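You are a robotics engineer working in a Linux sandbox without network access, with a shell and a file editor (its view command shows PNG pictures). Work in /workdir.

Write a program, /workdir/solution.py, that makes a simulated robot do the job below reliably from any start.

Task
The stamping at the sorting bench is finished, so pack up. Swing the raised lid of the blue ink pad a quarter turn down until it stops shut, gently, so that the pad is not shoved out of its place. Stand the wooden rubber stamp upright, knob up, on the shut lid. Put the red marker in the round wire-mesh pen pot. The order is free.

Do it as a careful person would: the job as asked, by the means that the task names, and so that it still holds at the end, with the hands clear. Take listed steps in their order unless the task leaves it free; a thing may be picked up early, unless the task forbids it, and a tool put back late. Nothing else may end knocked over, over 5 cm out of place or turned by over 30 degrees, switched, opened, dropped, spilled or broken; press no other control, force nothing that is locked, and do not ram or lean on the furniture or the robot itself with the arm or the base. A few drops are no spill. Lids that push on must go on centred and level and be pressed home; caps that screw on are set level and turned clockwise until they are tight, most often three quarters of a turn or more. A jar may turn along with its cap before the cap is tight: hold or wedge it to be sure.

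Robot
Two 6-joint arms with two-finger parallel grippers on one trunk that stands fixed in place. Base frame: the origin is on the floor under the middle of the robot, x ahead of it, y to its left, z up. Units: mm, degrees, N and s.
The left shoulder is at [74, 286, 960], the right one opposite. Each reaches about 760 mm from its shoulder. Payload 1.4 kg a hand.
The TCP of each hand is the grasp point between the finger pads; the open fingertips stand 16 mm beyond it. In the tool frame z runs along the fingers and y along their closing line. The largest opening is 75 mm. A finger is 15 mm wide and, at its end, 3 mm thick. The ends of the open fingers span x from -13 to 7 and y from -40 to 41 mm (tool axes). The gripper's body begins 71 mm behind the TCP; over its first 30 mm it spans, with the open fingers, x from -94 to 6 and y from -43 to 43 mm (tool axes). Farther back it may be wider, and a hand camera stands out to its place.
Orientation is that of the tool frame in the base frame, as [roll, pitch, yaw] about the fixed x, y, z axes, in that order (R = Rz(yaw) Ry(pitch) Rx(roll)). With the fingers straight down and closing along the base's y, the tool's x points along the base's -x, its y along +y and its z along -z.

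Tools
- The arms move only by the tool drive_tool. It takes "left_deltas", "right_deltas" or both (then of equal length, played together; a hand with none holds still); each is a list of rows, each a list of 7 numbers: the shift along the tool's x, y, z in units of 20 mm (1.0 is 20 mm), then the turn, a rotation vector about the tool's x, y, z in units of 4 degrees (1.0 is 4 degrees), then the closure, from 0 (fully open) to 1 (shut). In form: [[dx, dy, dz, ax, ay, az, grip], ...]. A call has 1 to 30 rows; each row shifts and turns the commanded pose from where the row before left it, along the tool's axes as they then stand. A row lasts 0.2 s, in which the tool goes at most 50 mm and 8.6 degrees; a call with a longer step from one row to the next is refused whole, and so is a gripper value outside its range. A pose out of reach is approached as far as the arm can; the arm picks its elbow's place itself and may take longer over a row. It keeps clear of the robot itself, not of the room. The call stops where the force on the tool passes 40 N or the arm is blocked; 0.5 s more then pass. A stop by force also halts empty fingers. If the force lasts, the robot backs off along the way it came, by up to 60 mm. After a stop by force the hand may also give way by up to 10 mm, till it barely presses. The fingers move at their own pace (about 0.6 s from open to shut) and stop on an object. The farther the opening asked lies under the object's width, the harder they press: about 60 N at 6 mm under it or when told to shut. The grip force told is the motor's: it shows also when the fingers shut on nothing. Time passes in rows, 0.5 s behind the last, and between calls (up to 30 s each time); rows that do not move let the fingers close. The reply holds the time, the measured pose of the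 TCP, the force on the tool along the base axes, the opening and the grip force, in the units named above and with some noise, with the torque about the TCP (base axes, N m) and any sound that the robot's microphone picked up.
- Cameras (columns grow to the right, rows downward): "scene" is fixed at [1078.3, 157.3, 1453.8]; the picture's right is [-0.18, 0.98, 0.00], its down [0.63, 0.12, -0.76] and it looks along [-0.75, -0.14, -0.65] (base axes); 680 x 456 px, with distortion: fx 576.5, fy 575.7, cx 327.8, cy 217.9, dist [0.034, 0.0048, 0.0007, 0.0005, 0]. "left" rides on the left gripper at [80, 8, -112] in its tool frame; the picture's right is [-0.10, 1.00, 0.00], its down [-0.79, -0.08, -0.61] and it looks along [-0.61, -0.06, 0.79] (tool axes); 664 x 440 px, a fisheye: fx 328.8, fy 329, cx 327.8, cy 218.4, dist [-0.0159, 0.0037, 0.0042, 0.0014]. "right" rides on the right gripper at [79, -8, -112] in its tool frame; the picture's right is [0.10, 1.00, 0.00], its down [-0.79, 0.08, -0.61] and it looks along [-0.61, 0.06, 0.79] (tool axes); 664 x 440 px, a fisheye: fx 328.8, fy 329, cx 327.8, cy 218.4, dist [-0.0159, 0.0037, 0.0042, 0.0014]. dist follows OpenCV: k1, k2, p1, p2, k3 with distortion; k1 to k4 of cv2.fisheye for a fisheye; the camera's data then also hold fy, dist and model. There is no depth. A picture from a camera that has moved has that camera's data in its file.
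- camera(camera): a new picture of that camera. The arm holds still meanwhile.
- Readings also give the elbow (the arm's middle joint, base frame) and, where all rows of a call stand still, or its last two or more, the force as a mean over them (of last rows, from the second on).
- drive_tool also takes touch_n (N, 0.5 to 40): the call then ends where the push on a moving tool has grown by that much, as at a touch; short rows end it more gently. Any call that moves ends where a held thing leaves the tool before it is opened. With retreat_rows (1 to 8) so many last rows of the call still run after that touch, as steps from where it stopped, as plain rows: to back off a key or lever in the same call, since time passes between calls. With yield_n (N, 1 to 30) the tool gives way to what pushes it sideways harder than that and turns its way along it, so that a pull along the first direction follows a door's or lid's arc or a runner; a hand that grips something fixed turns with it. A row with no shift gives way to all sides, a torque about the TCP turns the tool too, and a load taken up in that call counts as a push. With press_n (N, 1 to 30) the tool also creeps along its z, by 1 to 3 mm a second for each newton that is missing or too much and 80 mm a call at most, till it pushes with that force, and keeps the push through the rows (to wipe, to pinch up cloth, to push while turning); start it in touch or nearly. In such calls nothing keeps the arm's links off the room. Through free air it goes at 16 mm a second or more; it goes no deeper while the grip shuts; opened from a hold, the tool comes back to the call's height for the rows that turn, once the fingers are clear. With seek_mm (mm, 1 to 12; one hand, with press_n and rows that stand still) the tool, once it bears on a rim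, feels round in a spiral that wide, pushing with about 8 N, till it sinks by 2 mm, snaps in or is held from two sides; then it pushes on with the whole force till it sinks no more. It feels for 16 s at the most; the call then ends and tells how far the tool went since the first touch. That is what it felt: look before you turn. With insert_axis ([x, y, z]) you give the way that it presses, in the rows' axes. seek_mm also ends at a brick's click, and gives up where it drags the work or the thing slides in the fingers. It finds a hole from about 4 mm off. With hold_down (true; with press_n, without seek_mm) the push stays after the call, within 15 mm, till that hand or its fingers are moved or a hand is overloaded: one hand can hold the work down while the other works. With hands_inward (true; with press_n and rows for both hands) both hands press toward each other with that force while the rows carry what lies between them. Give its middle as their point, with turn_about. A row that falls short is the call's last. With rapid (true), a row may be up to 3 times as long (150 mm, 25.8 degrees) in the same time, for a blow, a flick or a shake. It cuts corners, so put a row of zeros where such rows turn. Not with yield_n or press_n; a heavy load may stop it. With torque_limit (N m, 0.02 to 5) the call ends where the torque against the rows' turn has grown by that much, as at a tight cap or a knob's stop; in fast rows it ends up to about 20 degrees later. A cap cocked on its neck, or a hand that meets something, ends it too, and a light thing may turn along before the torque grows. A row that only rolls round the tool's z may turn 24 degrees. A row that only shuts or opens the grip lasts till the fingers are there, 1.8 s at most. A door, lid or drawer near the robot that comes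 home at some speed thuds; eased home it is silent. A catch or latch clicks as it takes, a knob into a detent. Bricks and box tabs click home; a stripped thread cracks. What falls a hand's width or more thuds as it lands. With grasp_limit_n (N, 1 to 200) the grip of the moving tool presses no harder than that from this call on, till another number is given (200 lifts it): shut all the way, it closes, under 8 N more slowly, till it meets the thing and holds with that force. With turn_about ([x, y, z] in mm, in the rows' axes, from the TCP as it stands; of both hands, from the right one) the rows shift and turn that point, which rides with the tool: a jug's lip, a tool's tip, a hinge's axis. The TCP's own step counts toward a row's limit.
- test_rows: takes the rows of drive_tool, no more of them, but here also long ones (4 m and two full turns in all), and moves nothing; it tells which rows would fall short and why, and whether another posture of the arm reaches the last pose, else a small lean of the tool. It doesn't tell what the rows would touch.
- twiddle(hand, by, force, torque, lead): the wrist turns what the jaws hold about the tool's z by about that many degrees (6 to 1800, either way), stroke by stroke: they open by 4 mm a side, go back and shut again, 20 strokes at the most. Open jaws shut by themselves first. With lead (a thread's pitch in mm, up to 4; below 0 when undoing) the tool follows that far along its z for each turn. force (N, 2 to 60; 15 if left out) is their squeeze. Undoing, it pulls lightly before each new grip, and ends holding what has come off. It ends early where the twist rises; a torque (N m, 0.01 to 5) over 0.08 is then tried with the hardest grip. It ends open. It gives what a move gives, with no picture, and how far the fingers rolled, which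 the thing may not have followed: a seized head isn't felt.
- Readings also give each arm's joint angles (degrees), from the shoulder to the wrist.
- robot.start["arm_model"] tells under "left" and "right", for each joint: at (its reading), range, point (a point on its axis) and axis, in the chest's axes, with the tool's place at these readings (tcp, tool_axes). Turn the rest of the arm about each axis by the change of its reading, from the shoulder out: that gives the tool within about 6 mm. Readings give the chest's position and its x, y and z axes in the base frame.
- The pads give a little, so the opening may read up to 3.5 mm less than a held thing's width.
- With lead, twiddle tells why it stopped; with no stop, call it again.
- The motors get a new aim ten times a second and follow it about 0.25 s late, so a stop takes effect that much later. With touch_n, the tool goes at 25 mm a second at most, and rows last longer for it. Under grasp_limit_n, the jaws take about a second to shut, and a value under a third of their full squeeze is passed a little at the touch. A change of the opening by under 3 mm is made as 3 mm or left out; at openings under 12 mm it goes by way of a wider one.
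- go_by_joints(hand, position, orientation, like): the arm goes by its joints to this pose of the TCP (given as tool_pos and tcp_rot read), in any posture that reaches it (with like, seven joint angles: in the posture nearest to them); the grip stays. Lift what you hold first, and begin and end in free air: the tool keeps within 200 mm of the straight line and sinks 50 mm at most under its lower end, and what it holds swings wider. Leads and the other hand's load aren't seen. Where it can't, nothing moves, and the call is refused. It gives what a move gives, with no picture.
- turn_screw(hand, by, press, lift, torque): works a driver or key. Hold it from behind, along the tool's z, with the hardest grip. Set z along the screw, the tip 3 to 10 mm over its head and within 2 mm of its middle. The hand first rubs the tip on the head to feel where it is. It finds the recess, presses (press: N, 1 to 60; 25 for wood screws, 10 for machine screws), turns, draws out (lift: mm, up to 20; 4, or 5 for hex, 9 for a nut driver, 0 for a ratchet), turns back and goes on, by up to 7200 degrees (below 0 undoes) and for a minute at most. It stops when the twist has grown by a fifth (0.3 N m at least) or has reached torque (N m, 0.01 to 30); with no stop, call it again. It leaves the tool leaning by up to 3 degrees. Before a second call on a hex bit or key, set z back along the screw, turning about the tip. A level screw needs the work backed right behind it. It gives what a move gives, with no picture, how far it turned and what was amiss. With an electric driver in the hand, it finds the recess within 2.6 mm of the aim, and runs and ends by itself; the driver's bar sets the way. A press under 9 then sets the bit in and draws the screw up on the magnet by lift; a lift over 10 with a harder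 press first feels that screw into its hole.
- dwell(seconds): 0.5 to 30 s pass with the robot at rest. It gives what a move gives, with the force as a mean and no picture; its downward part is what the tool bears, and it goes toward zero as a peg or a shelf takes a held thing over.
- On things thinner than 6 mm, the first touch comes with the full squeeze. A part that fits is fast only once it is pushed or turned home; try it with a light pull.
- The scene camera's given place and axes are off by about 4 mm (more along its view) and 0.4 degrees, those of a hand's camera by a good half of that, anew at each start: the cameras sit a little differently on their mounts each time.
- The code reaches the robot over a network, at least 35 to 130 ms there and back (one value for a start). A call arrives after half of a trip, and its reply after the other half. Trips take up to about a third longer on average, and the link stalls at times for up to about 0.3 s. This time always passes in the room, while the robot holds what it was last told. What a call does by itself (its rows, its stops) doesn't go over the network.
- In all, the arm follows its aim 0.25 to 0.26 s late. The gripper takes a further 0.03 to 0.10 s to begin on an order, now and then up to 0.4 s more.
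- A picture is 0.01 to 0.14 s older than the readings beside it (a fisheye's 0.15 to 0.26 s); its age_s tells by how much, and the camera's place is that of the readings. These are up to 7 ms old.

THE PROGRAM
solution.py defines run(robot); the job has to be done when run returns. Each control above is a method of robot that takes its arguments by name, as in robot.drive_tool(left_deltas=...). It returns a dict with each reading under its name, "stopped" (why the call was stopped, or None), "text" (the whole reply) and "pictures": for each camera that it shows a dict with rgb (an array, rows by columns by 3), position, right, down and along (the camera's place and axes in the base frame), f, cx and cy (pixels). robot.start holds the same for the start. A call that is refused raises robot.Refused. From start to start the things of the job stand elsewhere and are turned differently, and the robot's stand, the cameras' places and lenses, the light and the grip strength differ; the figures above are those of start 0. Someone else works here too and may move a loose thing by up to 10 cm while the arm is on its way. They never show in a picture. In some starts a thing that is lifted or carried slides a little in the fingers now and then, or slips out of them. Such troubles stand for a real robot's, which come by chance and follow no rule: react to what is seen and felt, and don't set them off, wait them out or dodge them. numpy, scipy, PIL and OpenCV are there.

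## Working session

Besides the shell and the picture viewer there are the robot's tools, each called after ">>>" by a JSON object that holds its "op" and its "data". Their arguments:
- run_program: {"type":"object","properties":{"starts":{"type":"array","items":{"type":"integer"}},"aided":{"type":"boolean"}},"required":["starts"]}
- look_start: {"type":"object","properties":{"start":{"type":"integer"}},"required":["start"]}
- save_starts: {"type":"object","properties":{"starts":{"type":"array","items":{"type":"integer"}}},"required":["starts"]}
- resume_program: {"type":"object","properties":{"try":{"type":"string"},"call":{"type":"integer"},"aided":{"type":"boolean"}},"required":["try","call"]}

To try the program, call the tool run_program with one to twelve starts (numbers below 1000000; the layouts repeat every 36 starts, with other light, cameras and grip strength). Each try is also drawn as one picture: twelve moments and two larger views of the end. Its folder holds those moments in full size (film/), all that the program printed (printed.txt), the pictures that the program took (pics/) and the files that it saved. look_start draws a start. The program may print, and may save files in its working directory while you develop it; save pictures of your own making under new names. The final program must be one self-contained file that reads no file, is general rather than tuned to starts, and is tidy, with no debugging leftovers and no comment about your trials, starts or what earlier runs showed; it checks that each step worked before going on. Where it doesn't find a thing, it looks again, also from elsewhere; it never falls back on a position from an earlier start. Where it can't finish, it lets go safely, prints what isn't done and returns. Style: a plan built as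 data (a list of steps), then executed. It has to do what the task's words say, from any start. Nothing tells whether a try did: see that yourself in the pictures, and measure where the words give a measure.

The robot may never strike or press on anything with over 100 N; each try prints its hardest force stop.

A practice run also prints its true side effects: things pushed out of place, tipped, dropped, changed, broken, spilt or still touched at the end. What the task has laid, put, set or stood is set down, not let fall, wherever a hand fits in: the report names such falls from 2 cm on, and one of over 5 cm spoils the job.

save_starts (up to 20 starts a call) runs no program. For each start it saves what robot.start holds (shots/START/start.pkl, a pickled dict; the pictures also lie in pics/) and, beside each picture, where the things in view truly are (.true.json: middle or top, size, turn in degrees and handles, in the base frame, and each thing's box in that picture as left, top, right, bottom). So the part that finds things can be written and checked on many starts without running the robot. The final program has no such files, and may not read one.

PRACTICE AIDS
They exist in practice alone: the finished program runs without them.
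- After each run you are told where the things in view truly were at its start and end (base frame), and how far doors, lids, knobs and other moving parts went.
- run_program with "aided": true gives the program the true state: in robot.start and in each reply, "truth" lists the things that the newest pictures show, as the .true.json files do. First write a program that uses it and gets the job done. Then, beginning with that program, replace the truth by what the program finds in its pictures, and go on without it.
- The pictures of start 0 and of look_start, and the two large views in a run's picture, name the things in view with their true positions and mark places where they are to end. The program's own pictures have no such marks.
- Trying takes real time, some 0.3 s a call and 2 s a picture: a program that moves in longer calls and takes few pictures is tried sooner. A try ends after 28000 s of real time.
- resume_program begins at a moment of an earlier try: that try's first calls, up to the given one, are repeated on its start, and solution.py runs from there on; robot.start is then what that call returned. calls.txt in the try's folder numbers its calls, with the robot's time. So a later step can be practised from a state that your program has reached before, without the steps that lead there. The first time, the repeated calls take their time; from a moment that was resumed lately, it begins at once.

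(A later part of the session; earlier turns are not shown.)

```bash
cd /workdir && ls && wc -l src/*.py && cat src/a_head.py src/b_shapes.py
```

```text
bench.py
bench2.py
bench3.py
build.sh
bview.py
data.py
dev.py
devlog.py
e1.py
e2.py
e3.py
ed.py
exp1.py
exp10.py
exp11.py
exp12.py
exp13.py
exp14.py
exp15.py
exp2.py
exp3.py
exp4.py
exp5.py
exp6.py
exp7.py
exp8.py
exp9.py
f_job_old.py
gal.py
held.py
heldeval.py
heldfit.py
heldpics.py
heldprof.py
heldset.py
heldstat.py
hist.py
kin0.py
lib.py
mk.sh
pics
rel.py
replay.py
runs
sheet.py
shots
show.py
solution.py
src
src_v1
src_v2
start0
t2.py
t3.py
t4.py
t5.py
t6.py
t7.py
t_b.py
t_c.py
t_col.py
t_col2.py
t_ease.py
t_false.py
t_fing.py
t_fp.py
t_hand.py
t_held.py
t_k.py
t_lift.py
t_lift2.py
t_low.py
t_lowf.py
t_moved.py
t_os.py
t_plan.py
t_plan2.py
t_plan3.py
t_scene.py
t_tmp.py
t_tmp2.py
t_two.py
v
  106 src/a_head.py
  193 src/b_shapes.py
  311 src/c_view.py
  255 src/d_arm.py
  290 src/e_plan.py
  431 src/f_job.py
 1586 total
"""Pack up the stamping bench: shut the ink pad, stand the stamp on it, put the marker in the pen pot.

Units are mm and degrees, in the robot's base frame unless a name says otherwise.
"""
from collections import namedtuple
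from itertools import combinations_with_replacement, product

import cv2
import numpy as np
from scipy.spatial import ConvexHull
from scipy.spatial.transform import Rotation

BENCH_Z = 720.0
X, Y, Z = np.eye(3)


# ---------------------------------------------------------------- geometry

def unit(v):
    v = np.asarray(v, float)
    return v / np.maximum(np.linalg.norm(v, axis=-1, keepdims=True), 1e-9)


def turn(axis, degrees):
    """Rotation matrix (or a stack of them, for an array of angles) about an axis."""
    x, y, z = unit(axis)
    cross, angle = np.array([[0, -z, y], [z, 0, -x], [-y, x, 0]]), np.radians(degrees)[..., None, None]
    return np.eye(3) + np.sin(angle) * cross + (1 - np.cos(angle)) * (cross @ cross)


def turn_vector(matrix):
    return Rotation.from_matrix(matrix).as_rotvec(degrees=True)


def turn_onto(a, b):
    """The least rotation that takes direction a to direction b."""
    return Rotation.align_vectors([b], [a])[0].as_matrix()


def ramp(value, low, high):
    return np.clip((value - low) / (high - low), 0, 1)


def grid(*values):
    return [column.ravel() for column in np.meshgrid(*(np.asarray(v, float) for v in values), indexing="ij")]


def spaced(low, high, step):
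    """Middles of the equal pieces, about a step long, of an interval."""
    count = max(1, round((high - low) / step))
    return low + (np.arange(count) + 0.5) * (high - low) / count


class Pose:
    """A place and a rotation matrix whose columns are the local axes; or arrays of both."""

    def __init__(self, at, axes=np.eye(3)):
        at, axes = np.asarray(at, float), np.asarray(axes, float)
        shape = np.broadcast_shapes(at.shape[:-1], axes.shape[:-2])
        self.at, self.axes = np.broadcast_to(at, (*shape, 3)), np.broadcast_to(axes, (*shape, 3, 3))

    @staticmethod
    def join(*paths):
        """Single poses and lists of them, one after the other."""
        return Pose(np.vstack([path.at for path in paths]), np.vstack([path.axes.reshape(-1, 3, 3) for path in paths]))

    def __getitem__(self, index):
        return Pose(self.at[index], self.axes[index])

    def __matmul__(self, other):
        return Pose((self.axes @ other.at[..., None])[..., 0] + self.at, self.axes @ other.axes)

    def outer(self, points):
        """Local points (one, or a list) in the outer frame."""
        points = np.asarray(points, float)
        return points @ np.swapaxes(self.axes, -1, -2) + (self.at if points.ndim == 1 else self.at[..., None, :])

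    def inner(self, points):
        """Outer points in the frame of a single pose."""
        return (np.asarray(points, float) - self.at) @ self.axes

    def inverse(self):
        return Pose(-(self.at[..., None, :] @ self.axes)[..., 0, :], np.swapaxes(self.axes, -1, -2))

    def shifted(self, by):
        return Pose(self.at + by, self.axes)

    def backed(self, distance):
        return self.shifted(-distance * self.axes[..., 2])

    def toward(self, other, shares):
        """Poses so many shares of the straight way to another."""
        turns = Rotation.from_rotvec(np.outer(shares, turn_vector(other.axes @ self.axes.T)), degrees=True)
        return Pose(self.at + np.outer(shares, other.at - self.at), turns.as_matrix() @ self.axes)


ORIGIN = Pose(np.zeros(3))


def angle_between(poses, other):
    return np.linalg.norm(turn_vector(poses.axes @ other.axes.T), axis=-1)


def separation(poses, other):
    """Millimetres plus degrees."""
    return np.linalg.norm(poses.at - other.at, axis=-1) + angle_between(poses, other)


# ---------------------------------------------------------------- what the things look like

EDGE_BINS = 12
WOOD, RED, SHADED_RED, WHITE, GREY, TIN, FELT, LID, HIDDEN, CLOTH = COLOURS = range(EDGE_BINS, EDGE_BINS + 10)

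# Outline points with their tangents, and points that should show a colour, in the thing's own frame.
Template = namedtuple("Template", "points tangents spots colours")


class Box:
    def __init__(self, low, high, pose=ORIGIN):
        self.low, self.high, self.pose = np.array(low, float), np.array(high, float), pose

    def outline(self, eye, step):
        points, tangents = [], []
        for axis, corner in product(range(3), product(*zip(self.low, self.high))):
            if corner[axis] == self.low[axis] and self.high[axis] - self.low[axis] > 10:
                line = np.outer(spaced(0, self.high[axis] - self.low[axis], step), np.eye(3)[axis]) + corner
                points.append(self.pose.outer(line))
                tangents.append(np.tile(self.pose.axes[:, axis], (len(line), 1)))
        return np.vstack(points), np.vstack(tangents)

    def covers(self, eye, points, beyond):
        """Whether the sight line to each point (with beyond: also past it) runs through the box."""
        start = self.pose.inner(eye)
        ray = self.pose.inner(points) - start + 1e-9
        a, b = (self.low + 0.5 - start) / ray, (self.high - 0.5 - start) / ray
        enter, leave = np.minimum(a, b).max(-1), np.maximum(a, b).min(-1)
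        return (enter < leave) & (beyond | (enter < 1))

    def distance(self, points):
        local = self.pose.inner(points)
        return np.linalg.norm(local - np.clip(local, self.low, self.high), axis=-1)


class Ball:
    def __init__(self, middle, radius):
        self.middle, self.radius = np.array(middle, float), radius

    def outline(self, eye, step):
        sight = unit(self.middle - eye)
        spokes = turn(sight, spaced(0, 360, np.degrees(step / self.radius))) @ unit(np.cross(sight, [0.6, 0.7, 0.1]))
        return self.middle + self.radius * spokes, np.cross(sight, spokes)

    def covers(self, eye, points, beyond):
        ray = unit(points - eye)
        depth = ray @ (self.middle - eye)
        near = np.linalg.norm(eye + depth[:, None] * ray - self.middle, axis=1) < self.radius - 0.5
        return near & (beyond | (depth < np.linalg.norm(points - eye, axis=1)))

    def distance(self, points):
        return np.linalg.norm(points - self.middle, axis=-1) - self.radius


class Post:
    """An upright cylinder."""

    def __init__(self, foot, radius, height):
        self.foot, self.radius, self.height = np.array(foot, float), radius, height

    def distance(self, points):
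        x, y, z = np.moveaxis(points - self.foot, -1, 0)
        return np.hypot(np.maximum(np.hypot(x, y) - self.radius, 0), z - np.clip(z, 0, self.height))


CROSSBEAM = Box([-70, -430, 803], [168, 430, 872])
TRUNK = [CROSSBEAM, Post((0, 0, 0), 75, 810), Post((0, 0, 860), 40, 700), Post((60, 300, 860), 48, 130), Post((60, -300, 860), 48, 130)]


def seen_outline(solids, eye, step, silhouette):
    points, tangents = map(np.vstack, zip(*(solid.outline(eye, step) for solid in solids)))
    hidden = np.any([solid.covers(eye, points, silhouette) for solid in solids], axis=0)
    shown = ~hidden | hidden.all()
    return points[shown], tangents[shown]


def ring(radius, height, step):
    spokes = turn(Z, spaced(0, 360, np.degrees(step / radius))) @ X
    return radius * spokes + height * Z, np.cross(Z, spokes)


def painted(*groups):
    spots = np.vstack([np.reshape(points, (-1, 3)) for _, points in groups]).astype(float)
    return spots, np.concatenate([np.full(np.size(points) // 3, colour) for colour, points in groups])


class Pad:
    """The ink pad: origin under its middle, x along the hinge, the hinge at +y."""
    name = "ink pad"
    HALF_LENGTH, HALF_WIDTH, WIDTH, HINGE_Z, FELT_Z, TOP = 55.0, 36.0, 72.0, 8.0, 10.0, 15.0
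    rest, key_spot, key_colour, span = ORIGIN, 8 * Z, TIN, 66.0

    def __init__(self, lid_angle, lid_colour, fair):
        self.lid_angle, self.lid_colour, self.fair = lid_angle, lid_colour, fair
        self.yaws = np.arange(0, 360 if lid_angle else 180, 7.5)
        a, b = self.HALF_LENGTH, self.HALF_WIDTH
        self.lid = Pose(np.array([0, b, self.HINGE_Z]), turn(X, -lid_angle))
        self.solids = [Box([-a, -b, 0], [a, b, self.TOP])] if not lid_angle else [
            Box([-a, -b, 5], [a, b, 7]),
            Box([5.5 - a, 4.5 - b, 8.8], [a - 5.5, b - 4.5, self.FELT_Z]),
            Box([0.5 - a, 0.5 - 2 * b, 0], [a - 0.5, -1, 7.5], self.lid)]

    def template(self, eye, step):
        face = np.array(list(product([-36, -12, 12, 36], [-18, 18], [self.FELT_Z])))
        lid = self.lid.outer(face - [0, self.HALF_WIDTH, 5])
        behind = 122 if self.lid_angle > 90 else 50
        around = [*product([-35, 35], [-50, behind], [0]), (-69, 0, 0), (69, 0, 0)]
        hidden = self.solids[-1].covers(eye, face, False)
        faces = [(FELT, face[~hidden]), (HIDDEN, face[hidden]), (self.lid_colour, lid[::2])] if self.lid_angle else [(LID, lid)]
        return Template(*seen_outline(self.solids, eye, 2 * step, False), *painted(*faces, (CLOTH, around)))


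class FlatLid:
    """The far edges of a lid that lies flat open, which are all that tell it from one that stands."""
    key_spot = Pad.key_spot

    def template(self, eye, step):
        whole = FLAT_PAD.template(eye, step)
        far = whole.points[:, 1] > Pad.HALF_WIDTH + 16
        return whole._replace(points=whole.points[far], tangents=whole.tangents[far])


class Stamp:
    """The stamp: origin under its foot, z up to the knob, x along the block."""
    name = "rubber stamp"
    KNOB, KNOB_RADIUS = 60.5 * Z, 16.3
    key_spot, key_colour, span = 20 * Z, WOOD, 45.0
    solids = [Box([-30, -15, 3], [30, 15, 16]), Ball(KNOB, KNOB_RADIUS), Ball(47 * Z, 11), Ball(36 * Z, 7), Ball(25 * Z, 8)]
    balls = np.array([[0, 0, 60.5, 17], [0, 0, 36, 12], *product([-22, 0, 22], [-7, 7], [10], [10])], float)

    def __init__(self, rest, fair):
        self.rest, self.fair, self.upright = rest, fair, rest.axes[2, 2] > 0.99
        self.yaws = np.arange(0, 180 if self.upright else 360, 15.0)

    def template(self, eye, step):
        points, tangents = seen_outline(self.solids, eye, step, True)
        middles = np.where(points[:, 2:] > 30, self.KNOB, 12 * Z)
        away = np.cross(tangents, unit(points - eye))
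        around = points + 6 * unit(away * np.sum(away * (points - middles), axis=1, keepdims=True))
        around = around[points[:, 2] < 22]
        wood = [*product([-22, 22], [-8, 8], [16]), *product([-8, 8], [-8, 8], [61]), (0, 0, 40), (0, 0, 20)]
        return Template(points, tangents, *painted((WOOD, wood), (CLOTH, around[::max(1, len(around) // 6)])))


class Marker:
    """The marker: origin at the white end, z along it to the cap's end."""
    name = "red marker"
    LENGTH, RADIUS, BARREL = 164.5, 7.0, (20.0, 118.5)
    rest = Pose(np.array([-LENGTH / 2, 0, RADIUS]), turn(Y, 90))
    key_spot, key_colour, span, yaws, fair = LENGTH / 2 * Z, RED, LENGTH / 2, np.arange(0, 360, 5.0), 0.38
    solids = [Post((0, 0, 0), RADIUS + 1, LENGTH)]
    balls = np.array([[0, 0, z, 8] for z in np.linspace(7, LENGTH - 7, 12)])

    def template(self, eye, step):
        side = unit(np.cross(Z, eye))
        front = np.cross(side, Z) * self.RADIUS

        def along(low, high, offsets, gap):
            return np.array([z * Z + offset * side for z in spaced(low, high, gap) for offset in offsets])

        sides = along(2, self.LENGTH - 2, (-self.RADIUS, self.RADIUS), 3 * step)
        bands = [z * Z + front + offset * side for z in self.BARREL for offset in (-2, 2)]
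        ends = [z * Z + front * np.sign((eye[2] - z) * (1 if z else -1)) * -0.8 for z in (0, self.LENGTH)]
        tangents = [Z] * len(sides) + [side] * (len(bands) + len(ends))
        return Template(np.vstack([sides, bands, ends]), np.array(tangents), *painted(
            (WHITE, along(2, 14, (-2, 2), 6) + front), (RED, along(*self.BARREL, (-4, 4), 17) + 0.8 * front),
            (GREY, along(122, self.LENGTH, (-3, 3), 14) + 0.9 * front), (CLOTH, along(0, self.LENGTH, (-14, 14), 55))))


class Pot:
    """The pen pot: origin under its middle."""
    name = "pen pot"
    RADIUS, HEIGHT = 40.0, 98.0
    rest, key_spot, key_colour, span, yaws, fair = ORIGIN, 2 * Z, GREY, RADIUS, np.zeros(1), 0.32

    def __init__(self, *contents):
        self.solids = [Post((0, 0, 0), self.RADIUS + 1, self.HEIGHT), *contents]

    def template(self, eye, step):
        rim, rim_tangents = ring(self.RADIUS - 1.5, self.HEIGHT - 2, 2 * step)
        across = 2.4 * unit(np.cross(rim_tangents, rim - eye))
        foot, foot_tangents = ring(self.RADIUS, 1.5, step)
        foot[foot @ eye < self.RADIUS ** 2, 2] = 8
        return Template(np.vstack([rim + across, rim - across, foot]), np.vstack([rim_tangents, rim_tangents, foot_tangents]),
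                        *painted((GREY, rim[::max(1, len(rim) // 10)]), (GREY, ring(30, 2, 20)[0]), (CLOTH, ring(52, 0, 32)[0])))


SHUT_PAD, OPEN_PAD, FLAT_PAD = PAD_FORMS = Pad(0.0, LID, 0.48), Pad(85.0, TIN, 0.42), Pad(180.0, LID, 0.40)
MARKER, POT, FULL_POT = Marker(), Pot(), Pot(Post(Pot.HEIGHT * Z, 68, 70))
STAMP, STAMP_ON_LID = Stamp(ORIGIN, 0.36), Stamp(Pose(Pad.TOP * Z), 0.36)
STAMP_ON_SIDE, STAMP_ON_END = Stamp(Pose([0, 20, 16], turn(X, 90)), 0.39), Stamp(Pose([-20, 0, 35], turn(Y, 108.5)), 0.43)
```

```bash
cd /workdir && cat src/c_view.py
```

```text
# ---------------------------------------------------------------- finding things in a picture

class Sighting(namedtuple("Sighting", "shape pose score tilt sag", defaults=(1.0, np.eye(3), 0.0))):
    """Where a thing was seen and how well, and how much the hand that saw it was tilted and too low."""

    @property
    def place(self):
        return self.pose.outer(self.shape.key_spot)

    def offset(self, other):
        """How far apart two sightings are; a turn counts as far as it moves the thing's ends."""
        yaw, period = turn_vector(self.pose.axes @ other.pose.axes.T)[2], 360 if self.shape.yaws[-1] > 180 else 180
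        turned = abs((yaw + period / 2) % period - period / 2) * (len(self.shape.yaws) > 1)
        return np.linalg.norm(self.place - other.place) + np.radians(turned) * self.shape.span

    def matches(self, other, within=25):
        return self.shape is other.shape and self.offset(other) < within

    def turned_like(self, other):
        """A thing that looks the same after a half turn is taken to face the way it did before."""
        flip = self.shape.yaws[-1] < 180 and self.pose.axes[:, 0] @ other.pose.axes[:, 0] < 0
        return self._replace(pose=self.pose @ Pose(np.zeros(3), turn(Z, 180 * flip)))

    def overlaps(self, other):
        middles = other.pose.inner(self.pose.outer(self.shape.balls[:, :3]))
        return other.shape.solids[0].distance(middles).min() <= 0


def camera_pose(picture):
    axes = np.column_stack([picture["right"], picture["down"], picture["along"]])
    return Pose(picture["position"], Rotation.from_matrix(axes).as_matrix())


def colour_maps(rgb):
    r, g, b = cv2.split(cv2.GaussianBlur(rgb, (0, 0), 0.8))
    warm, light = (r - b) / (r + b + 10), (r + g + b) / 3
    redness = (r - g) / (r + g + 10)
    cloth = abs(warm + 0.42) <= max(0.2, np.percentile(abs(warm + 0.42), 2))
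    blueness, glow = warm / np.median(warm[cloth]), np.log2((light + 1) / np.median(light[cloth] + 1))
    tin, red = ramp(-warm, -0.1, 0.0), ramp(redness, 0.08, 0.2) * ramp((g - b) / (r + 10), 0.2, 0.1)
    return [ramp(warm, 0.05, 0.15) * ramp(redness, -0.03, 0.01) * ramp(redness, 0.36, 0.26) * ramp(g - b, 0, 6) * ramp(r, 45, 75),
            red * ramp(warm, 0.03, 0.14),
            red,
            ramp(light, 60, 110) * ramp(abs(warm), 0.25, 0.15),
            ramp(abs(warm), 0.26, 0.14) * ramp(light, 150, 115) * ramp(redness, 0.2, 0.1),
            tin,
            tin * (0.3 + 0.7 * ramp(blueness, 0.75, 0.55) * ramp(glow + 1.5 * blueness, 1.5, 1.2)),
            tin * (0.3 + 0.7 * ramp(blueness, 0.03, 0.15) * ramp(glow + 0.8 * blueness, 0.85, 1.1)),
            np.full_like(light, 0.65),
            ramp(-warm, 0.04, 0.14)]


def edge_maps(rgb, cloth):
    """For each direction, how much each pixel lies on a straight edge, measured against the cloth's own mottle."""
    smooth = cv2.GaussianBlur(np.sqrt(rgb + 10), (0, 0), 0.7)
    gx, gy = cv2.Scharr(smooth, -1, 1, 0), cv2.Scharr(smooth, -1, 0, 1)
    mottle = np.vstack([gx[cloth], gy[cloth]]) if cloth.sum() > 2000 else gx.reshape(-1, 3)
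    size = np.linalg.norm(mottle, axis=1)
    mottle = mottle[size <= np.percentile(size, 85)]
    spread = mottle.T @ mottle / len(mottle)
    whiten = np.linalg.inv(np.linalg.cholesky(spread + (0.03 * np.trace(spread) + 1e-6) * np.eye(3))).astype(np.float32)
    gx, gy = gx @ whiten.T, gy @ whiten.T
    v, u = np.mgrid[-6:7, -6:7]
    maps = []
    for angle in np.arange(EDGE_BINS) * np.pi / EDGE_BINS:
        c, s = float(np.cos(angle)), float(np.sin(angle))
        line = np.exp(-(u * c + v * s) ** 2 / 18 - (v * c - u * s) ** 2 / 0.4).astype(np.float32)
        line /= line.sum()
        across = np.square(cv2.filter2D(gy * c - gx * s, -1, line)) @ np.ones(3, np.float32)
        along = cv2.filter2D(np.square(gx * c + gy * s) @ np.ones(3, np.float32), -1, line)
        maps.append(across / (cv2.dilate(across, np.ones((3, 3))) + 2 * along + 6))
    return maps


class Lens:
    """A camera at a pose, and the parts of its picture in which it can't see the bench."""

    def __init__(self, picture, camera):
        self.picture, self.camera = picture, camera
        self.blind = np.ones(picture["rgb"].shape[:2], bool)
        self.blind[2:-2, 2:-2] = False
        if picture["model"] == "fisheye":
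            v, u = np.indices(self.blind.shape)
            self.blind |= np.hypot(u - picture["cx"], v - picture["cy"]) > 1.04 * picture["f"]

    def project(self, points):
        p = self.picture
        x, y, z = np.moveaxis(self.camera.inner(points).astype(np.float32), -1, 0)
        k = [float(value) for value in p["dist"]]
        if p["model"] == "fisheye":
            radius = np.sqrt(x * x + y * y) + 1e-6
            angle = np.arctan2(radius, z)
            s = angle * angle
            scale = angle * (1 + s * (k[0] + s * (k[1] + s * (k[2] + s * k[3])))) / radius
            x, y = x * scale, y * scale
        else:
            z = np.maximum(z, 1)
            x, y = np.clip(x / z, -2, 2), np.clip(y / z, -2, 2)
            s = x * x + y * y
            scale = 1 + s * (k[0] + s * (k[1] + s * k[4]))
            x, y = (x * scale + 2 * k[2] * x * y + k[3] * (s + 2 * x * x),
                    y * scale + 2 * k[3] * x * y + k[2] * (s + 2 * y * y))
        return p["cx"] + p["f"] * x, p["cy"] + p["fy"] * y

    def pixels(self, points):
        u, v = self.project(points)
        height, width = self.blind.shape
        return np.clip(v + 0.5, 0, height - 1).astype(int), np.clip(u + 0.5, 0, width - 1).astype(int)

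    def pixels_per_mm(self, point):
        return self.picture["f"] / np.linalg.norm(point - self.camera.at)

    def sees(self, points):
        return ~self.blind[self.pixels(points)]

    def hull_mask(self, points):
        corners = cv2.convexHull(np.column_stack(self.project(points)).astype(np.int32))
        return cv2.fillConvexPoly(np.zeros(self.blind.shape, np.uint8), corners, 1) > 0

    def hide_hulls(self, hulls):
        for points in hulls:
            self.blind |= self.hull_mask(points)

    def hide_balls(self, balls):
        mask = np.zeros(self.blind.shape, np.uint8)
        for ball, u, v in zip(balls, *self.project(balls[:, :3])):
            if self.camera.inner(ball[:3])[2] > ball[3]:
                cv2.circle(mask, (int(u), int(v)), int(ball[3] * self.pixels_per_mm(ball[:3])), 1, -1)
        self.blind |= mask > 0


class View(Lens):
    """A picture with the evidence for edges and colours in it."""
    UNSEEN, NO_EVIDENCE = np.array([0.2] * EDGE_BINS + [0.8] * len(COLOURS)), 0.2 * 0.8 ** 2

    def __init__(self, picture):
        super().__init__(picture, camera_pose(picture))
        self.tcp, self.likeliest = None, np.zeros(6)
        rgb = np.asarray(picture["rgb"], np.float32)
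        colours = colour_maps(rgb)
        self.maps = np.stack(edge_maps(rgb, colours[-1] > 0.9) + colours)

    def mount(self, arm):
        """Put the camera where the hand is believed to be. Fits will lean back a little toward the plain reading."""
        self.camera, self.tcp = arm.pose @ arm.camera, arm.pose.at
        self.likeliest = 0.35 * np.array([0, 0, 0, *turn_vector(arm.tilt)[:2], -arm.sag])

    def evidence(self, reach):
        """The maps with each edge spread over so many pixels to either side, and neutral where the camera is blind."""
        maps, reach = self.maps.copy(), round(reach)
        maps[:, self.blind] = self.UNSEEN[:, None]
        for edges in maps[:EDGE_BINS * (reach > 0)]:
            disc = cv2.getStructuringElement(cv2.MORPH_ELLIPSE, (2 * reach + 1,) * 2)
            edges[:] = cv2.GaussianBlur(cv2.dilate(edges, disc), (0, 0), reach / 2)
        return maps

    def share_seen(self, shape, pose):
        outline = pose.outer(shape.template(pose.inner(self.camera.at), 6).points)
        return np.mean(self.sees(outline) & ~CROSSBEAM.covers(self.camera.at, outline, False))

    def area(self, colour, outline):
        """About how many square millimetres of a colour show within an outline."""
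        return self.maps[colour][self.hull_mask(outline) & ~self.blind].sum() / self.pixels_per_mm(outline.mean(0)) ** 2

    def scorer(self, shape, pose, step, maps):
        """A function that rates poses near this one: the mean edge evidence, scaled down where colours are amiss."""
        template = shape.template(pose.inner(self.camera.at), step)
        u0, v0 = self.project(pose.outer(template.points))
        u1, v1 = self.project(pose.outer(template.points + template.tangents))
        bins = np.rint(np.arctan2(v1 - v0, u1 - u0) * EDGE_BINS / np.pi).astype(int) % EDGE_BINS
        weights = np.hypot(u1 - u0, v1 - v0)
        points, layers = np.vstack([template.points, template.spots]), np.concatenate([bins, template.colours])

        def rate(poses):
            values = maps[(layers, *self.pixels(poses.outer(points)))]
            return values[:, :len(bins)] @ weights / weights.sum() * values[:, len(bins):].mean(1) ** 2

        return rate

    def candidates(self, shape, middle, radius, count):
        """The best few distinct (x, y, yaw) on a coarse grid, for the thing at rest."""
        line = np.arange(-radius, radius + 1, 5.0)
        spots = np.stack(np.meshgrid(middle[0] + line, middle[1] + line, [BENCH_Z]), -1).reshape(-1, 3)
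        key = self.pixels(spots + shape.rest.outer(shape.key_spot))
        coloured = cv2.dilate(self.maps[shape.key_colour] * ~self.blind, np.ones((5, 5)))[key] > 0.5
        distances = np.hypot(*(spots - middle)[:, :2].T)
        spots = spots[(coloured | (distances < 20)) & (distances <= radius) & within_reach(spots)]
        if not len(spots):
            return []
        scale = self.pixels_per_mm(np.median(spots, axis=0))
        maps = self.evidence(3 * scale)
        tiles = np.floor(spots[:, :2] * scale / (0.25 * self.picture["f"])) @ [1, 1000]
        scores = np.zeros((len(spots), len(shape.yaws)))
        for tile, (i, yaw) in product(np.unique(tiles), enumerate(shape.yaws)):
            poses = Pose(spots[tiles == tile], turn(Z, yaw)) @ shape.rest
            scores[tiles == tile, i] = self.scorer(shape, Pose(poses.at.mean(0), poses.axes[0]), 12, maps)(poses)
        best = []
        while len(best) < count and scores.max() > 0.05:
            i, j = np.unravel_index(scores.argmax(), scores.shape)
            best.append((*spots[i, :2], shape.yaws[j]))
            alike = np.cos(np.radians(shape.yaws - shape.yaws[j])) > 0.9
            scores[np.ix_(np.linalg.norm(spots - spots[i], axis=1) < 11, alike)] = 0
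        return best

    def fit(self, shape, poses_of, spread, doubt, reaches, likeliest=0.0):
        """Climb to the best parameters by the cross-entropy method; doubt is each one's prior deviation.
        The score is 0 for no evidence at all, and 1 for a fair match of the part that is in sight."""
        random = np.random.default_rng(0)
        mean, root = np.zeros(len(spread)), np.diag(spread)
        for maps in reaches:
            rate = self.scorer(shape, poses_of(mean[None])[0], 3.5, maps)
            for _ in range(6):
                tries = mean + random.normal(size=(90, len(mean))) @ root
                unlikely = 0.006 * np.square((tries - likeliest) / doubt).sum(1)
                elite = tries[np.argsort(rate(poses_of(tries)) - unlikely)[-14:]]
                root = np.linalg.cholesky(0.5 * root.T @ root + 0.5 * (elite - mean).T @ (elite - mean) / len(elite)).T
                mean = elite.mean(0)
        poses = poses_of(mean[None])
        share = max(self.share_seen(shape, poses[0]), 0.65)
        return mean, float(rate(poses)[0] - self.NO_EVIDENCE) / (shape.fair - self.NO_EVIDENCE) / share

    def refine(self, shape, x, y, yaw, reaches):
        """Fit the thing at rest. A hand's camera is not quite where it is read, so its tilt and height are fitted too."""
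        eye, pivot = self.camera.at, shape.rest.outer(shape.key_spot)[2] * Z
        tcp, loose = (eye, 0.05) if self.tcp is None else (self.tcp, 1.0)

        def frames(p):
            tilt = Rotation.from_rotvec(p[:, 3:5] @ [X, Y], degrees=True).as_matrix()
            up, sight = tilt[:, :, 2], np.array([x, y, BENCH_Z]) + pivot + p[:, :2] @ [X, Y] - eye
            depth = (up @ (tcp - eye) - (tcp[2] - BENCH_Z - pivot[2] - p[:, 5])) / np.sum(up * sight, axis=1)
            return tilt, Pose(eye + depth[:, None] * sight - tilt @ pivot, tilt @ turn(Z, yaw + p[:, 2])) @ shape.rest

        best, score = self.fit(shape, lambda p: frames(p)[1], [3, 3, 4, 2 * loose, 2 * loose, 3 * loose],
                               [99, 99, 99, 3 * loose, 3 * loose, 5 * loose], reaches, self.likeliest)
        tilt, pose = (item[0] for item in frames(best[None]))
        if shape is FLAT_PAD and score > 0.5:
            score *= 0.5 + 0.5 * ramp(self.edge_evidence(FlatLid(), pose, 1.0), 0.35, 0.5)
        return Sighting(shape, Pose(tcp + (pose.at - tcp) @ tilt - best[5] * Z, tilt.T @ pose.axes), score, tilt.T, best[5])

    def find(self, shape, middle, radius, *guesses):
        """Sightings of the thing within a radius of a place, the best first."""
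        candidates = [*guesses, *self.candidates(shape, np.array(middle, float), radius, 6 if radius < 200 else 9)]
        if not candidates:
            return []
        scale = self.pixels_per_mm(np.array([*candidates[0][:2], BENCH_Z]))
        reaches = [self.evidence(mm * scale) for mm in (2.5, 1.0, 0)]
        return sorted((self.refine(shape, *candidate, reaches) for candidate in candidates), key=lambda found: -found.score)

    def find_any(self, shapes, middle, radius, *guesses):
        """The same for any of several forms. The lid of a flat pad is not to be taken for a shut pad."""
        found = [new for shape in shapes for new in self.find(shape, middle, radius, *guesses)]
        lids = [new.pose.outer(Pad.WIDTH * Y) for new in found if new.shape is FLAT_PAD and new.score > 0.9]
        found = [new for new in found if not (new.shape is SHUT_PAD and any(np.linalg.norm(new.place - lid) < 90 for lid in lids))]
        return sorted(found, key=lambda new: -new.score)

    def find_again(self, old, shapes):
        """The best sighting near an earlier one, or None. It takes less to believe that the thing has stayed."""
        guess = (*old.place[:2], turn_vector(old.pose.axes @ old.shape.rest.axes.T)[2])
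        found = [new.turned_like(old) for new in self.find_any(shapes, old.place, 130, guess)]
        found = [new for new in found if new.score > (0.35 if new.matches(old) else 1)]
        merits = [new.score + 0.3 if new.offset(old) < 25 else new.score * self.share_seen(new.shape, new.pose) for new in found]
        return found[np.argmax(merits)] if found else None

    def edge_evidence(self, shape, pose, within):
        """How well a thing's edges show within so many mm, whatever glare does to its colours."""
        maps = self.evidence(min(within * self.pixels_per_mm(pose.outer(shape.key_spot)), 14))
        maps[EDGE_BINS:] = 1
        return self.scorer(shape, pose, 3.5, maps)(pose[None])[0]

    def find_held_marker(self, hand, grasped):
        """The marker stays in the plane between the fingers, where each of a fan of sight lines
        meets its white end, its red barrel or neither. That tells its pose even when it points at the camera."""
        eye, bearings = hand.inner(self.camera.at), np.arange(-56, -1, 0.25)
        fan = eye * [1, 0, 1] + 175 * turn(Y, bearings) @ Z + np.outer(range(-8, 9, 2), Y)[:, None]
        white, red = (self.maps[colour][self.pixels(hand.outer(fan))].max(0) for colour in (WHITE, SHADED_RED))
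        swing, slide, shift = grid(np.arange(-69, 70, 1.5), range(-18, 19, 3), np.arange(-4.5, 5, 1.5))
        pivot, along = grasped.outer(grasped.inner(10 * Z)[2] * Z), grasped.axes[:, 2]
        poses = Pose(pivot, turn(Y, swing)) @ grasped.shifted(np.outer(slide, along) + np.outer(shift, np.cross(Y, along)) - pivot)
        ends, flank = np.array([0, *Marker.BARREL, Marker.LENGTH]), (Marker.RADIUS - 0.5) * np.cross(Y, poses.axes[..., 2])
        x, _, z = np.moveaxis(poses.outer(np.outer(ends, Z))[:, :, None] + np.stack([flank, -flank], 1)[:, None] - eye, -1, 0)
        corners = np.degrees(np.arctan2(x, z))
        corners = np.concatenate([corners[:, :-1], corners[:, 1:]], -1)
        met = (corners.min(-1, keepdims=True) < bearings) & (bearings < corners.max(-1, keepdims=True))
        level = poses.inverse().outer(eye)[:, 2:]
        nearest = np.where(met, abs(level - np.clip(level, ends[:-1], ends[1:]))[..., None], np.inf).argmin(1)
        evidence = (met[:, 0] & (nearest == 0)) @ (1.3 * white - 1) + (nearest == 1) @ (1.6 * red - 0.6)
        return poses[np.argmax(evidence - abs(swing) / 12 - np.square(slide / 6) - np.square(shift / 2.5))]

    def find_held(self, shape, hand, grasped):
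        """The pose in the hand of a thing that may have slid or swung between the fingers since it was grasped."""
        if shape is MARKER:
            return self.find_held_marker(hand, grasped)
        reaches = [self.evidence(reach) for reach in (9, 3, 0)]
        for maps in reaches:
            maps[CLOTH] = 1
        doubt = np.array([4, 2, 5, 2, 10, 2])

        def slid(p):
            return Pose(p[:, :3], Rotation.from_rotvec(p[:, 3:], degrees=True).as_matrix()) @ grasped

        unmoved = self.fit(shape, lambda p: hand @ slid(p), np.ones(6), np.full(6, 2), reaches[1:])[1]
        fits = [self.fit(shape, lambda p: hand @ slid(p), doubt * boldness, doubt, reaches) for boldness in (0.5, 1, 2)]
        score, best = max(((score - 0.04 * np.square(p / doubt).sum(), p) for p, score in fits), key=lambda fit: fit[0])
        return slid(best[None])[0] if score > max(unmoved + 0.25, 0.9) else grasped


def within_reach(points):
    sideways = abs(points[..., 1]) - 300
    return (np.hypot(points[..., 0] - 60, sideways) < 760) & (points[..., 0] > -50)
```

```bash
cd /workdir && cat src/d_arm.py
```

```text
# ---------------------------------------------------------------- the arms

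OPEN = 75.0
# The corners of the shut fingertips, and the ways in which the fingers' flanks run up from them.
FINGERTIP = np.array(list(product([7, -8], [3, -3], [16])), float)
FLANKS = np.array([[7, 0, -36], [-34, 0, -36], [0, 12, -36], [0, -12, -36]], float)
# Balls (x, y, z, radius) in the tool frame. A finger's y counts from its inner face; its first few are its tip.
FINGER_BALLS = np.array([[2, 2, 11, 5], [-4, 2, 10, 5], [-3, 3, 0, 9], [-8, 4, -15, 14], [-7, 8, -34, 15], [-28, 6, -36, 13],
                         [-8, 11, -57, 17], [-36, 10, -56, 15], [-60, 9, -58, 14], [-83, 9, -60, 13]], float)
TIP_BALLS = 4
HAND_BALLS = np.array([*product([-18, -44, -70], [-24, 24], [-86], [24]), [-44, 0, -120, 32], [-44, 0, -166, 34],
                       [10, 0, -123, 10], [35, 0, -123, 10], [60, 0, -123, 12], [89, 0, -123, 24]], float)
FINGER_HULL = np.array([[9, -1, 18], [9, 5, 18], [-10, -1, 16], [8, 23, -55], [8, 25, -65], [8, -1, -65], [-60, -1, -65]], float)
PALM_HULL = np.array(list(product([2, -94], [-46, 0, 46], [-69, -101])), float)


class Setback(Exception):
    """A step didn't go as planned; it may be tried again."""


def hand_axes(heading, pitch, roll=0.0):
    """Fingers down, leaning by pitch toward the heading; with no roll they close along a level line."""
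    return turn(Z, heading) @ turn(Y, -np.asarray(pitch, float)) @ np.diag([-1.0, 1, -1]) @ turn(Z, roll)


def both_fingers(points, opening):
    mirrored = [points.copy(), points.copy()]
    for copy, side in zip(mirrored, (1, -1)):
        copy[:, 1] = side * (copy[:, 1] + opening / 2)
    return mirrored


def carried(poses, balls):
    middles = poses.outer(balls[:, :3])
    return np.concatenate([middles, np.broadcast_to(balls[:, 3:], (*middles.shape[:-1], 1))], axis=-1)


class Load(namedtuple("Load", "origin grasped pose")):
    """A thing in the hand: where it lay, its pose in the hand when it was grasped, and now."""

    @property
    def shape(self):
        return self.origin.shape

    @property
    def balls(self):
        return carried(self.pose, self.shape.balls)


class Linkage:
    """An arm's kinematics: a yaw, three parallel pitch joints, then the wrist's yaw and roll."""
    JOINTS = [0, 1, 3, 4, 5, 6]
    SQUARE = np.array([0, 0, 90, 0, 90, 0.0])
    STIFFNESS = np.array([1400, 1400, 1400, 175, 175, 175.0])  # N mm per degree

    def __init__(self, start, side):
        model = start["arm_model"][side]
        chest = Pose(start["chest position"], np.transpose(start["chest axes"]))
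        self.zero, self.range = np.array(model["at"])[self.JOINTS], np.array(model["range"])[self.JOINTS]
        self.points = chest.outer(np.array(model["point"])[self.JOINTS])
        self.axes = np.array(model["axis"])[self.JOINTS] @ chest.axes.T
        self.tool = chest @ Pose(model["tcp"], Rotation.from_matrix(np.transpose(model["tool_axes"])).as_matrix())
        self.tool, self.points, self.axes = self.forward(self.SQUARE)
        self.zero = self.SQUARE
        self.wrist = np.array([*self.points[4, :2], self.points[5, 2]])

    def forward(self, angles):
        """The tool's pose, and each joint's point and axis."""
        moved, points, axes = ORIGIN, [], []
        for point, axis, angle in zip(self.points, self.axes, np.moveaxis(angles - self.zero, -1, 0)):
            rotation = turn(axis, angle)
            moved = moved @ Pose(point - rotation @ point, rotation)
            points.append(moved.outer(point))
            axes.append(moved.axes @ axis)
        return moved @ self.tool, np.stack(points, -2), np.stack(axes, -2)

    def inverse(self, poses):
        """Joint angles for tool poses, and by how many degrees they stay inside their ranges."""
        moved = poses @ self.tool.inverse()
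        x, y, z = np.moveaxis(moved.outer(self.wrist) - self.points[0], -1, 0)
        yaw = np.degrees(np.arctan2(y, x))
        m = turn(Z, -yaw) @ moved.axes
        pitch = np.arctan2(-m[..., 2, 0], m[..., 0, 0])
        swing, roll = np.arcsin(np.clip(m[..., 1, 0], -1, 1)), np.arctan2(-m[..., 1, 2], m[..., 1, 1])
        shoulder, upper, fore, hand = np.diff([*self.points[:4], self.wrist], axis=0) @ [1, 0, 1j]
        span = np.hypot(x, y) + 1j * z - shoulder - hand * np.exp(-1j * pitch)
        stretch_left = abs(upper) + abs(fore) - abs(span)
        span *= 1 + np.minimum(stretch_left - 3, 0) / abs(span)
        cosine = (abs(span) ** 2 + abs(upper) ** 2 - abs(fore) ** 2) / (2 * abs(span) * abs(upper))
        elbow = abs(upper) * span / abs(span) * np.exp(1j * np.arccos(np.clip(cosine, -1, 1)))
        first, second = np.angle(upper / elbow), np.angle(fore / (span - elbow))
        turns = np.degrees(np.stack([np.radians(yaw), first, second - first, pitch - second, swing, roll], -1))
        angles = self.zero + turns * np.sign(np.sum(self.axes * [Z, Y, Y, Y, Z, X], axis=1))
        slack = np.minimum(angles - self.range[:, 0], self.range[:, 1] - angles).min(-1)
        return angles, np.where(abs(cosine) < 1, np.minimum(slack, 0.7 * (stretch_left - 8)), -90)

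    def within_reach(self, poses):
        """The same poses, or ones near by that the joints allow. The elbow makes up for what the wrist can't pitch."""
        angles = self.inverse(poses)[0]
        allowed = np.clip(angles, self.range[:, 0] + 0.5, self.range[:, 1] - 0.5)
        allowed[..., 2] += angles[..., 3] - allowed[..., 3]
        return self.forward(allowed)[0]

    def sprung(self, poses, ways, force, give):
        """The aims for which the soft joints make the fingertips push these ways at these poses:
        with that force, or with less where the arm would give by more than so many mm."""
        angles = self.inverse(poses)[0]
        tool, points, axes = self.forward(angles)
        levers = np.sum(np.cross(axes, tool.outer(16 * Z)[..., None, :] - points) * ways[..., None, :], axis=-1)
        softness = np.sum(levers * np.radians(levers / self.STIFFNESS), axis=-1, keepdims=True)
        return self.forward(angles + np.minimum(force, give / softness) * levers / self.STIFFNESS)[0]

    def balls(self, angles, opening):
        """Balls that hold the hand (fingertips first, camera last) and balls that hold the arm behind it."""
        tool, points, axes = self.forward(angles)
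        fingers = np.stack(both_fingers(FINGER_BALLS, opening), axis=1).reshape(-1, 4)
        motor = points[..., 4, :] + 25 * axes[..., 4, :] * np.sign(self.axes[4, 2])
        links = [points[..., i, :] * (1 - share) + points[..., i + 1, :] * share for i in (1, 2) for share in (0.2, 0.4, 0.6, 0.8, 1)]
        middles = np.stack([*links, motor], -2)
        return carried(tool, np.vstack([fingers, HAND_BALLS])), np.insert(middles, 3, 42.0, axis=-1)


class Arm:
    """One arm: where it is read to be, where it is told to be, and what it holds."""

    def __init__(self, robot, side):
        self.robot, self.side, self.linkage = robot, side, Linkage(robot.start, side)
        self.base, self.picture = self.linkage.points[0], robot.start["pictures"][side]
        self.tilt, self.sag, self.opening, self.load, self.pressing = np.eye(3), 0.0, OPEN, None, False
        self.axes_at_setbacks = []
        self.read(robot.start)
        self.aim = self.reading
        self.camera = self.reading.inverse() @ camera_pose(self.picture)
        outward = 50 * np.sign(self.base[1])
        self.home = Pose([*(self.base + 270 * turn(Z, outward) @ X)[:2], 1020], hand_axes(outward, 15))

    def read(self, reply):
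        axes = Rotation.from_euler("xyz", reply[f"{self.side}_tcp_rot"], degrees=True).as_matrix()
        self.reading = Pose(reply[f"{self.side}_tool_pos"], axes)
        self.angles = np.array(reply[f"{self.side}_joint angles"])[Linkage.JOINTS]
        self.width, self.upthrust = reply[f"{self.side}_gripper_width"], reply[f"{self.side}_contact_force"][2]

    @property
    def pose(self):
        """The reading, set right by the tilt and sag that the hand's camera has shown."""
        return Pose(self.reading.at - self.sag * Z, self.tilt @ self.reading.axes)

    @property
    def parked(self):
        return np.linalg.norm(self.pose.at - self.home.at) < 45

    def as_read(self, poses):
        return Pose(poses.at + self.sag * Z, self.tilt.T @ poses.axes)

    def learn(self, sighting):
        self.tilt, self.sag = sighting.tilt @ self.tilt, self.sag + sighting.sag

    def balls(self):
        balls = self.linkage.balls(self.angles, self.width)
        return np.vstack([*balls, carried(self.pose, self.load.balls)] if self.load else balls)

    def lens(self, opening, load=None):
        """The hand's camera in the tool frame, blind where the fingers and a load are in its way."""
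        lens = Lens(self.picture, self.camera)
        lens.hide_hulls([*both_fingers(FINGER_HULL, opening), PALM_HULL])
        if load:
            lens.hide_balls(load.balls + [0, 0, 0, 2])
        return lens

    def drive(self, aims, openings=None):
        """One row for each aim. Where the robot stops or falls short, its next rows count from where it has got to."""
        openings, fell_short = np.broadcast_to(self.opening if openings is None else openings, len(aims.at)), False
        for first in range(0, len(openings), 30):
            batch = range(first, min(first + 30, len(openings)))
            steps = [(aims[i - 1] if i else self.aim).inverse() @ aims[i] for i in batch]
            rows = [[*step.at / 20, *turn_vector(step.axes) / 4, 1 - openings[i] / OPEN] for i, step in zip(batch, steps)]
            reply = self.robot.drive_tool(**{f"{self.side}_deltas": np.array(rows).tolist()})
            self.read(reply)
            self.aim, self.opening = aims[batch[-1]], float(openings[batch[-1]])
            trouble, fell_short = reply["stopped"], fell_short or any("out of reach" in key for key in reply)
            if trouble or fell_short:
                self.aim = self.reading
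            elif separation(self.reading, self.aim) > 50 and not self.pressing:
                trouble = "it lags far behind"
                self.relax()
            if self.load and self.width < 5:
                trouble, self.load = f"the {self.load.shape.name} slipped out", None
            if trouble:
                raise Setback(f"the {self.side} arm stopped short: {trouble}")

    def follow(self, path, speed, opening=None):
        """Take the aim along a fine path, at most speed mm a row, easing in and out."""
        path = Pose.join(self.aim, path)
        steps = path[:-1].inverse() @ path[1:]
        sizes = np.maximum(np.linalg.norm(steps.at, axis=1) / speed, np.linalg.norm(turn_vector(steps.axes), axis=1) / 5)
        clock = np.concatenate([[0], np.cumsum(sizes + 1e-6)])
        count = int(np.ceil(1.3 * clock[-1]))
        time = np.arange(1, count + 1) / count
        marks = np.interp(clock[-1] * (time - 0.3 * np.sin(2 * np.pi * time) / (2 * np.pi)), clock, np.arange(len(clock)))
        before = np.minimum(marks.astype(int), len(sizes) - 1)
        aims = Pose.join(*(path[i].toward(path[i + 1], [mark - i]) for i, mark in zip(before, marks)))
        self.drive(self.linkage.within_reach(aims), opening)

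    def aim_for(self, poses):
        """The aims that bring the hand to poses near by, given how it trails its aim now."""
        return Pose(poses.at + self.aim.at - self.pose.at, poses.axes @ self.pose.axes.T @ self.aim.axes)

    def line(self, target, speed=15, opening=None):
        self.follow(self.aim_for(target), speed, opening)

    def settle(self, target, within):
        """Go to a pose near by, and make up for the joints' friction until the reading is there."""
        for _ in range(6):
            self.line(target)
            if self.reading.at[2] - self.aim.at[2] > 24:
                self.relax()
                raise Setback(f"the {self.side} hand has come down on something")
            if np.linalg.norm(self.pose.at - target.at) < within or np.linalg.norm(self.reading.at - self.aim.at) > 27:
                break

    def lower(self, touch, beyond):
        """Go down in short steps to where the hand or its load should touch, and at most so far beyond.
        Where the hand stops following its aim, take the pressure off and tell how much higher than foreseen that is."""
        free = 0.0
        while (height := self.pose.at[2] - touch.at[2]) > -beyond:
            step = np.clip(height / 3, 3, 8)
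            aside = np.clip(0.5 * (touch.at - self.pose.at), -step / 2, step / 2) * [1, 1, 0] * (height > 3)
            self.line(self.pose.shifted(aside - step * Z), 8)
            trail = self.reading.at[2] - self.aim.at[2]
            if height - (self.pose.at[2] - touch.at[2]) > 0.6 * step:
                free = trail
            elif trail > max(free + 6, 14) or (trail > free + 3 and self.upthrust > 12):
                height = self.pose.at[2] - touch.at[2]
                self.line(self.pose.shifted((trail - 3) * Z), 8)
                return height
        return -np.inf

    def bear_down(self, force, give):
        """Keep the fingertips pressed on what they touch, until the arm is told to relax."""
        self.pressing = True
        self.follow(self.linkage.sprung(self.reading, -Z, force, give), 8)

    def relax(self):
        """Bring the aim back to where the hand is."""
        self.pressing = True
        try:
            self.follow(self.reading, np.clip(separation(self.reading, self.aim) / 12, 8, 35))
        finally:
            self.pressing = False

    def grip(self, opening, rows):
        """Move the fingers over so many rows, and give them time to get there."""
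        self.drive(Pose.join(*[self.aim] * (rows + 1)), [*np.linspace(self.opening, opening, rows + 1)[1:], opening])
```

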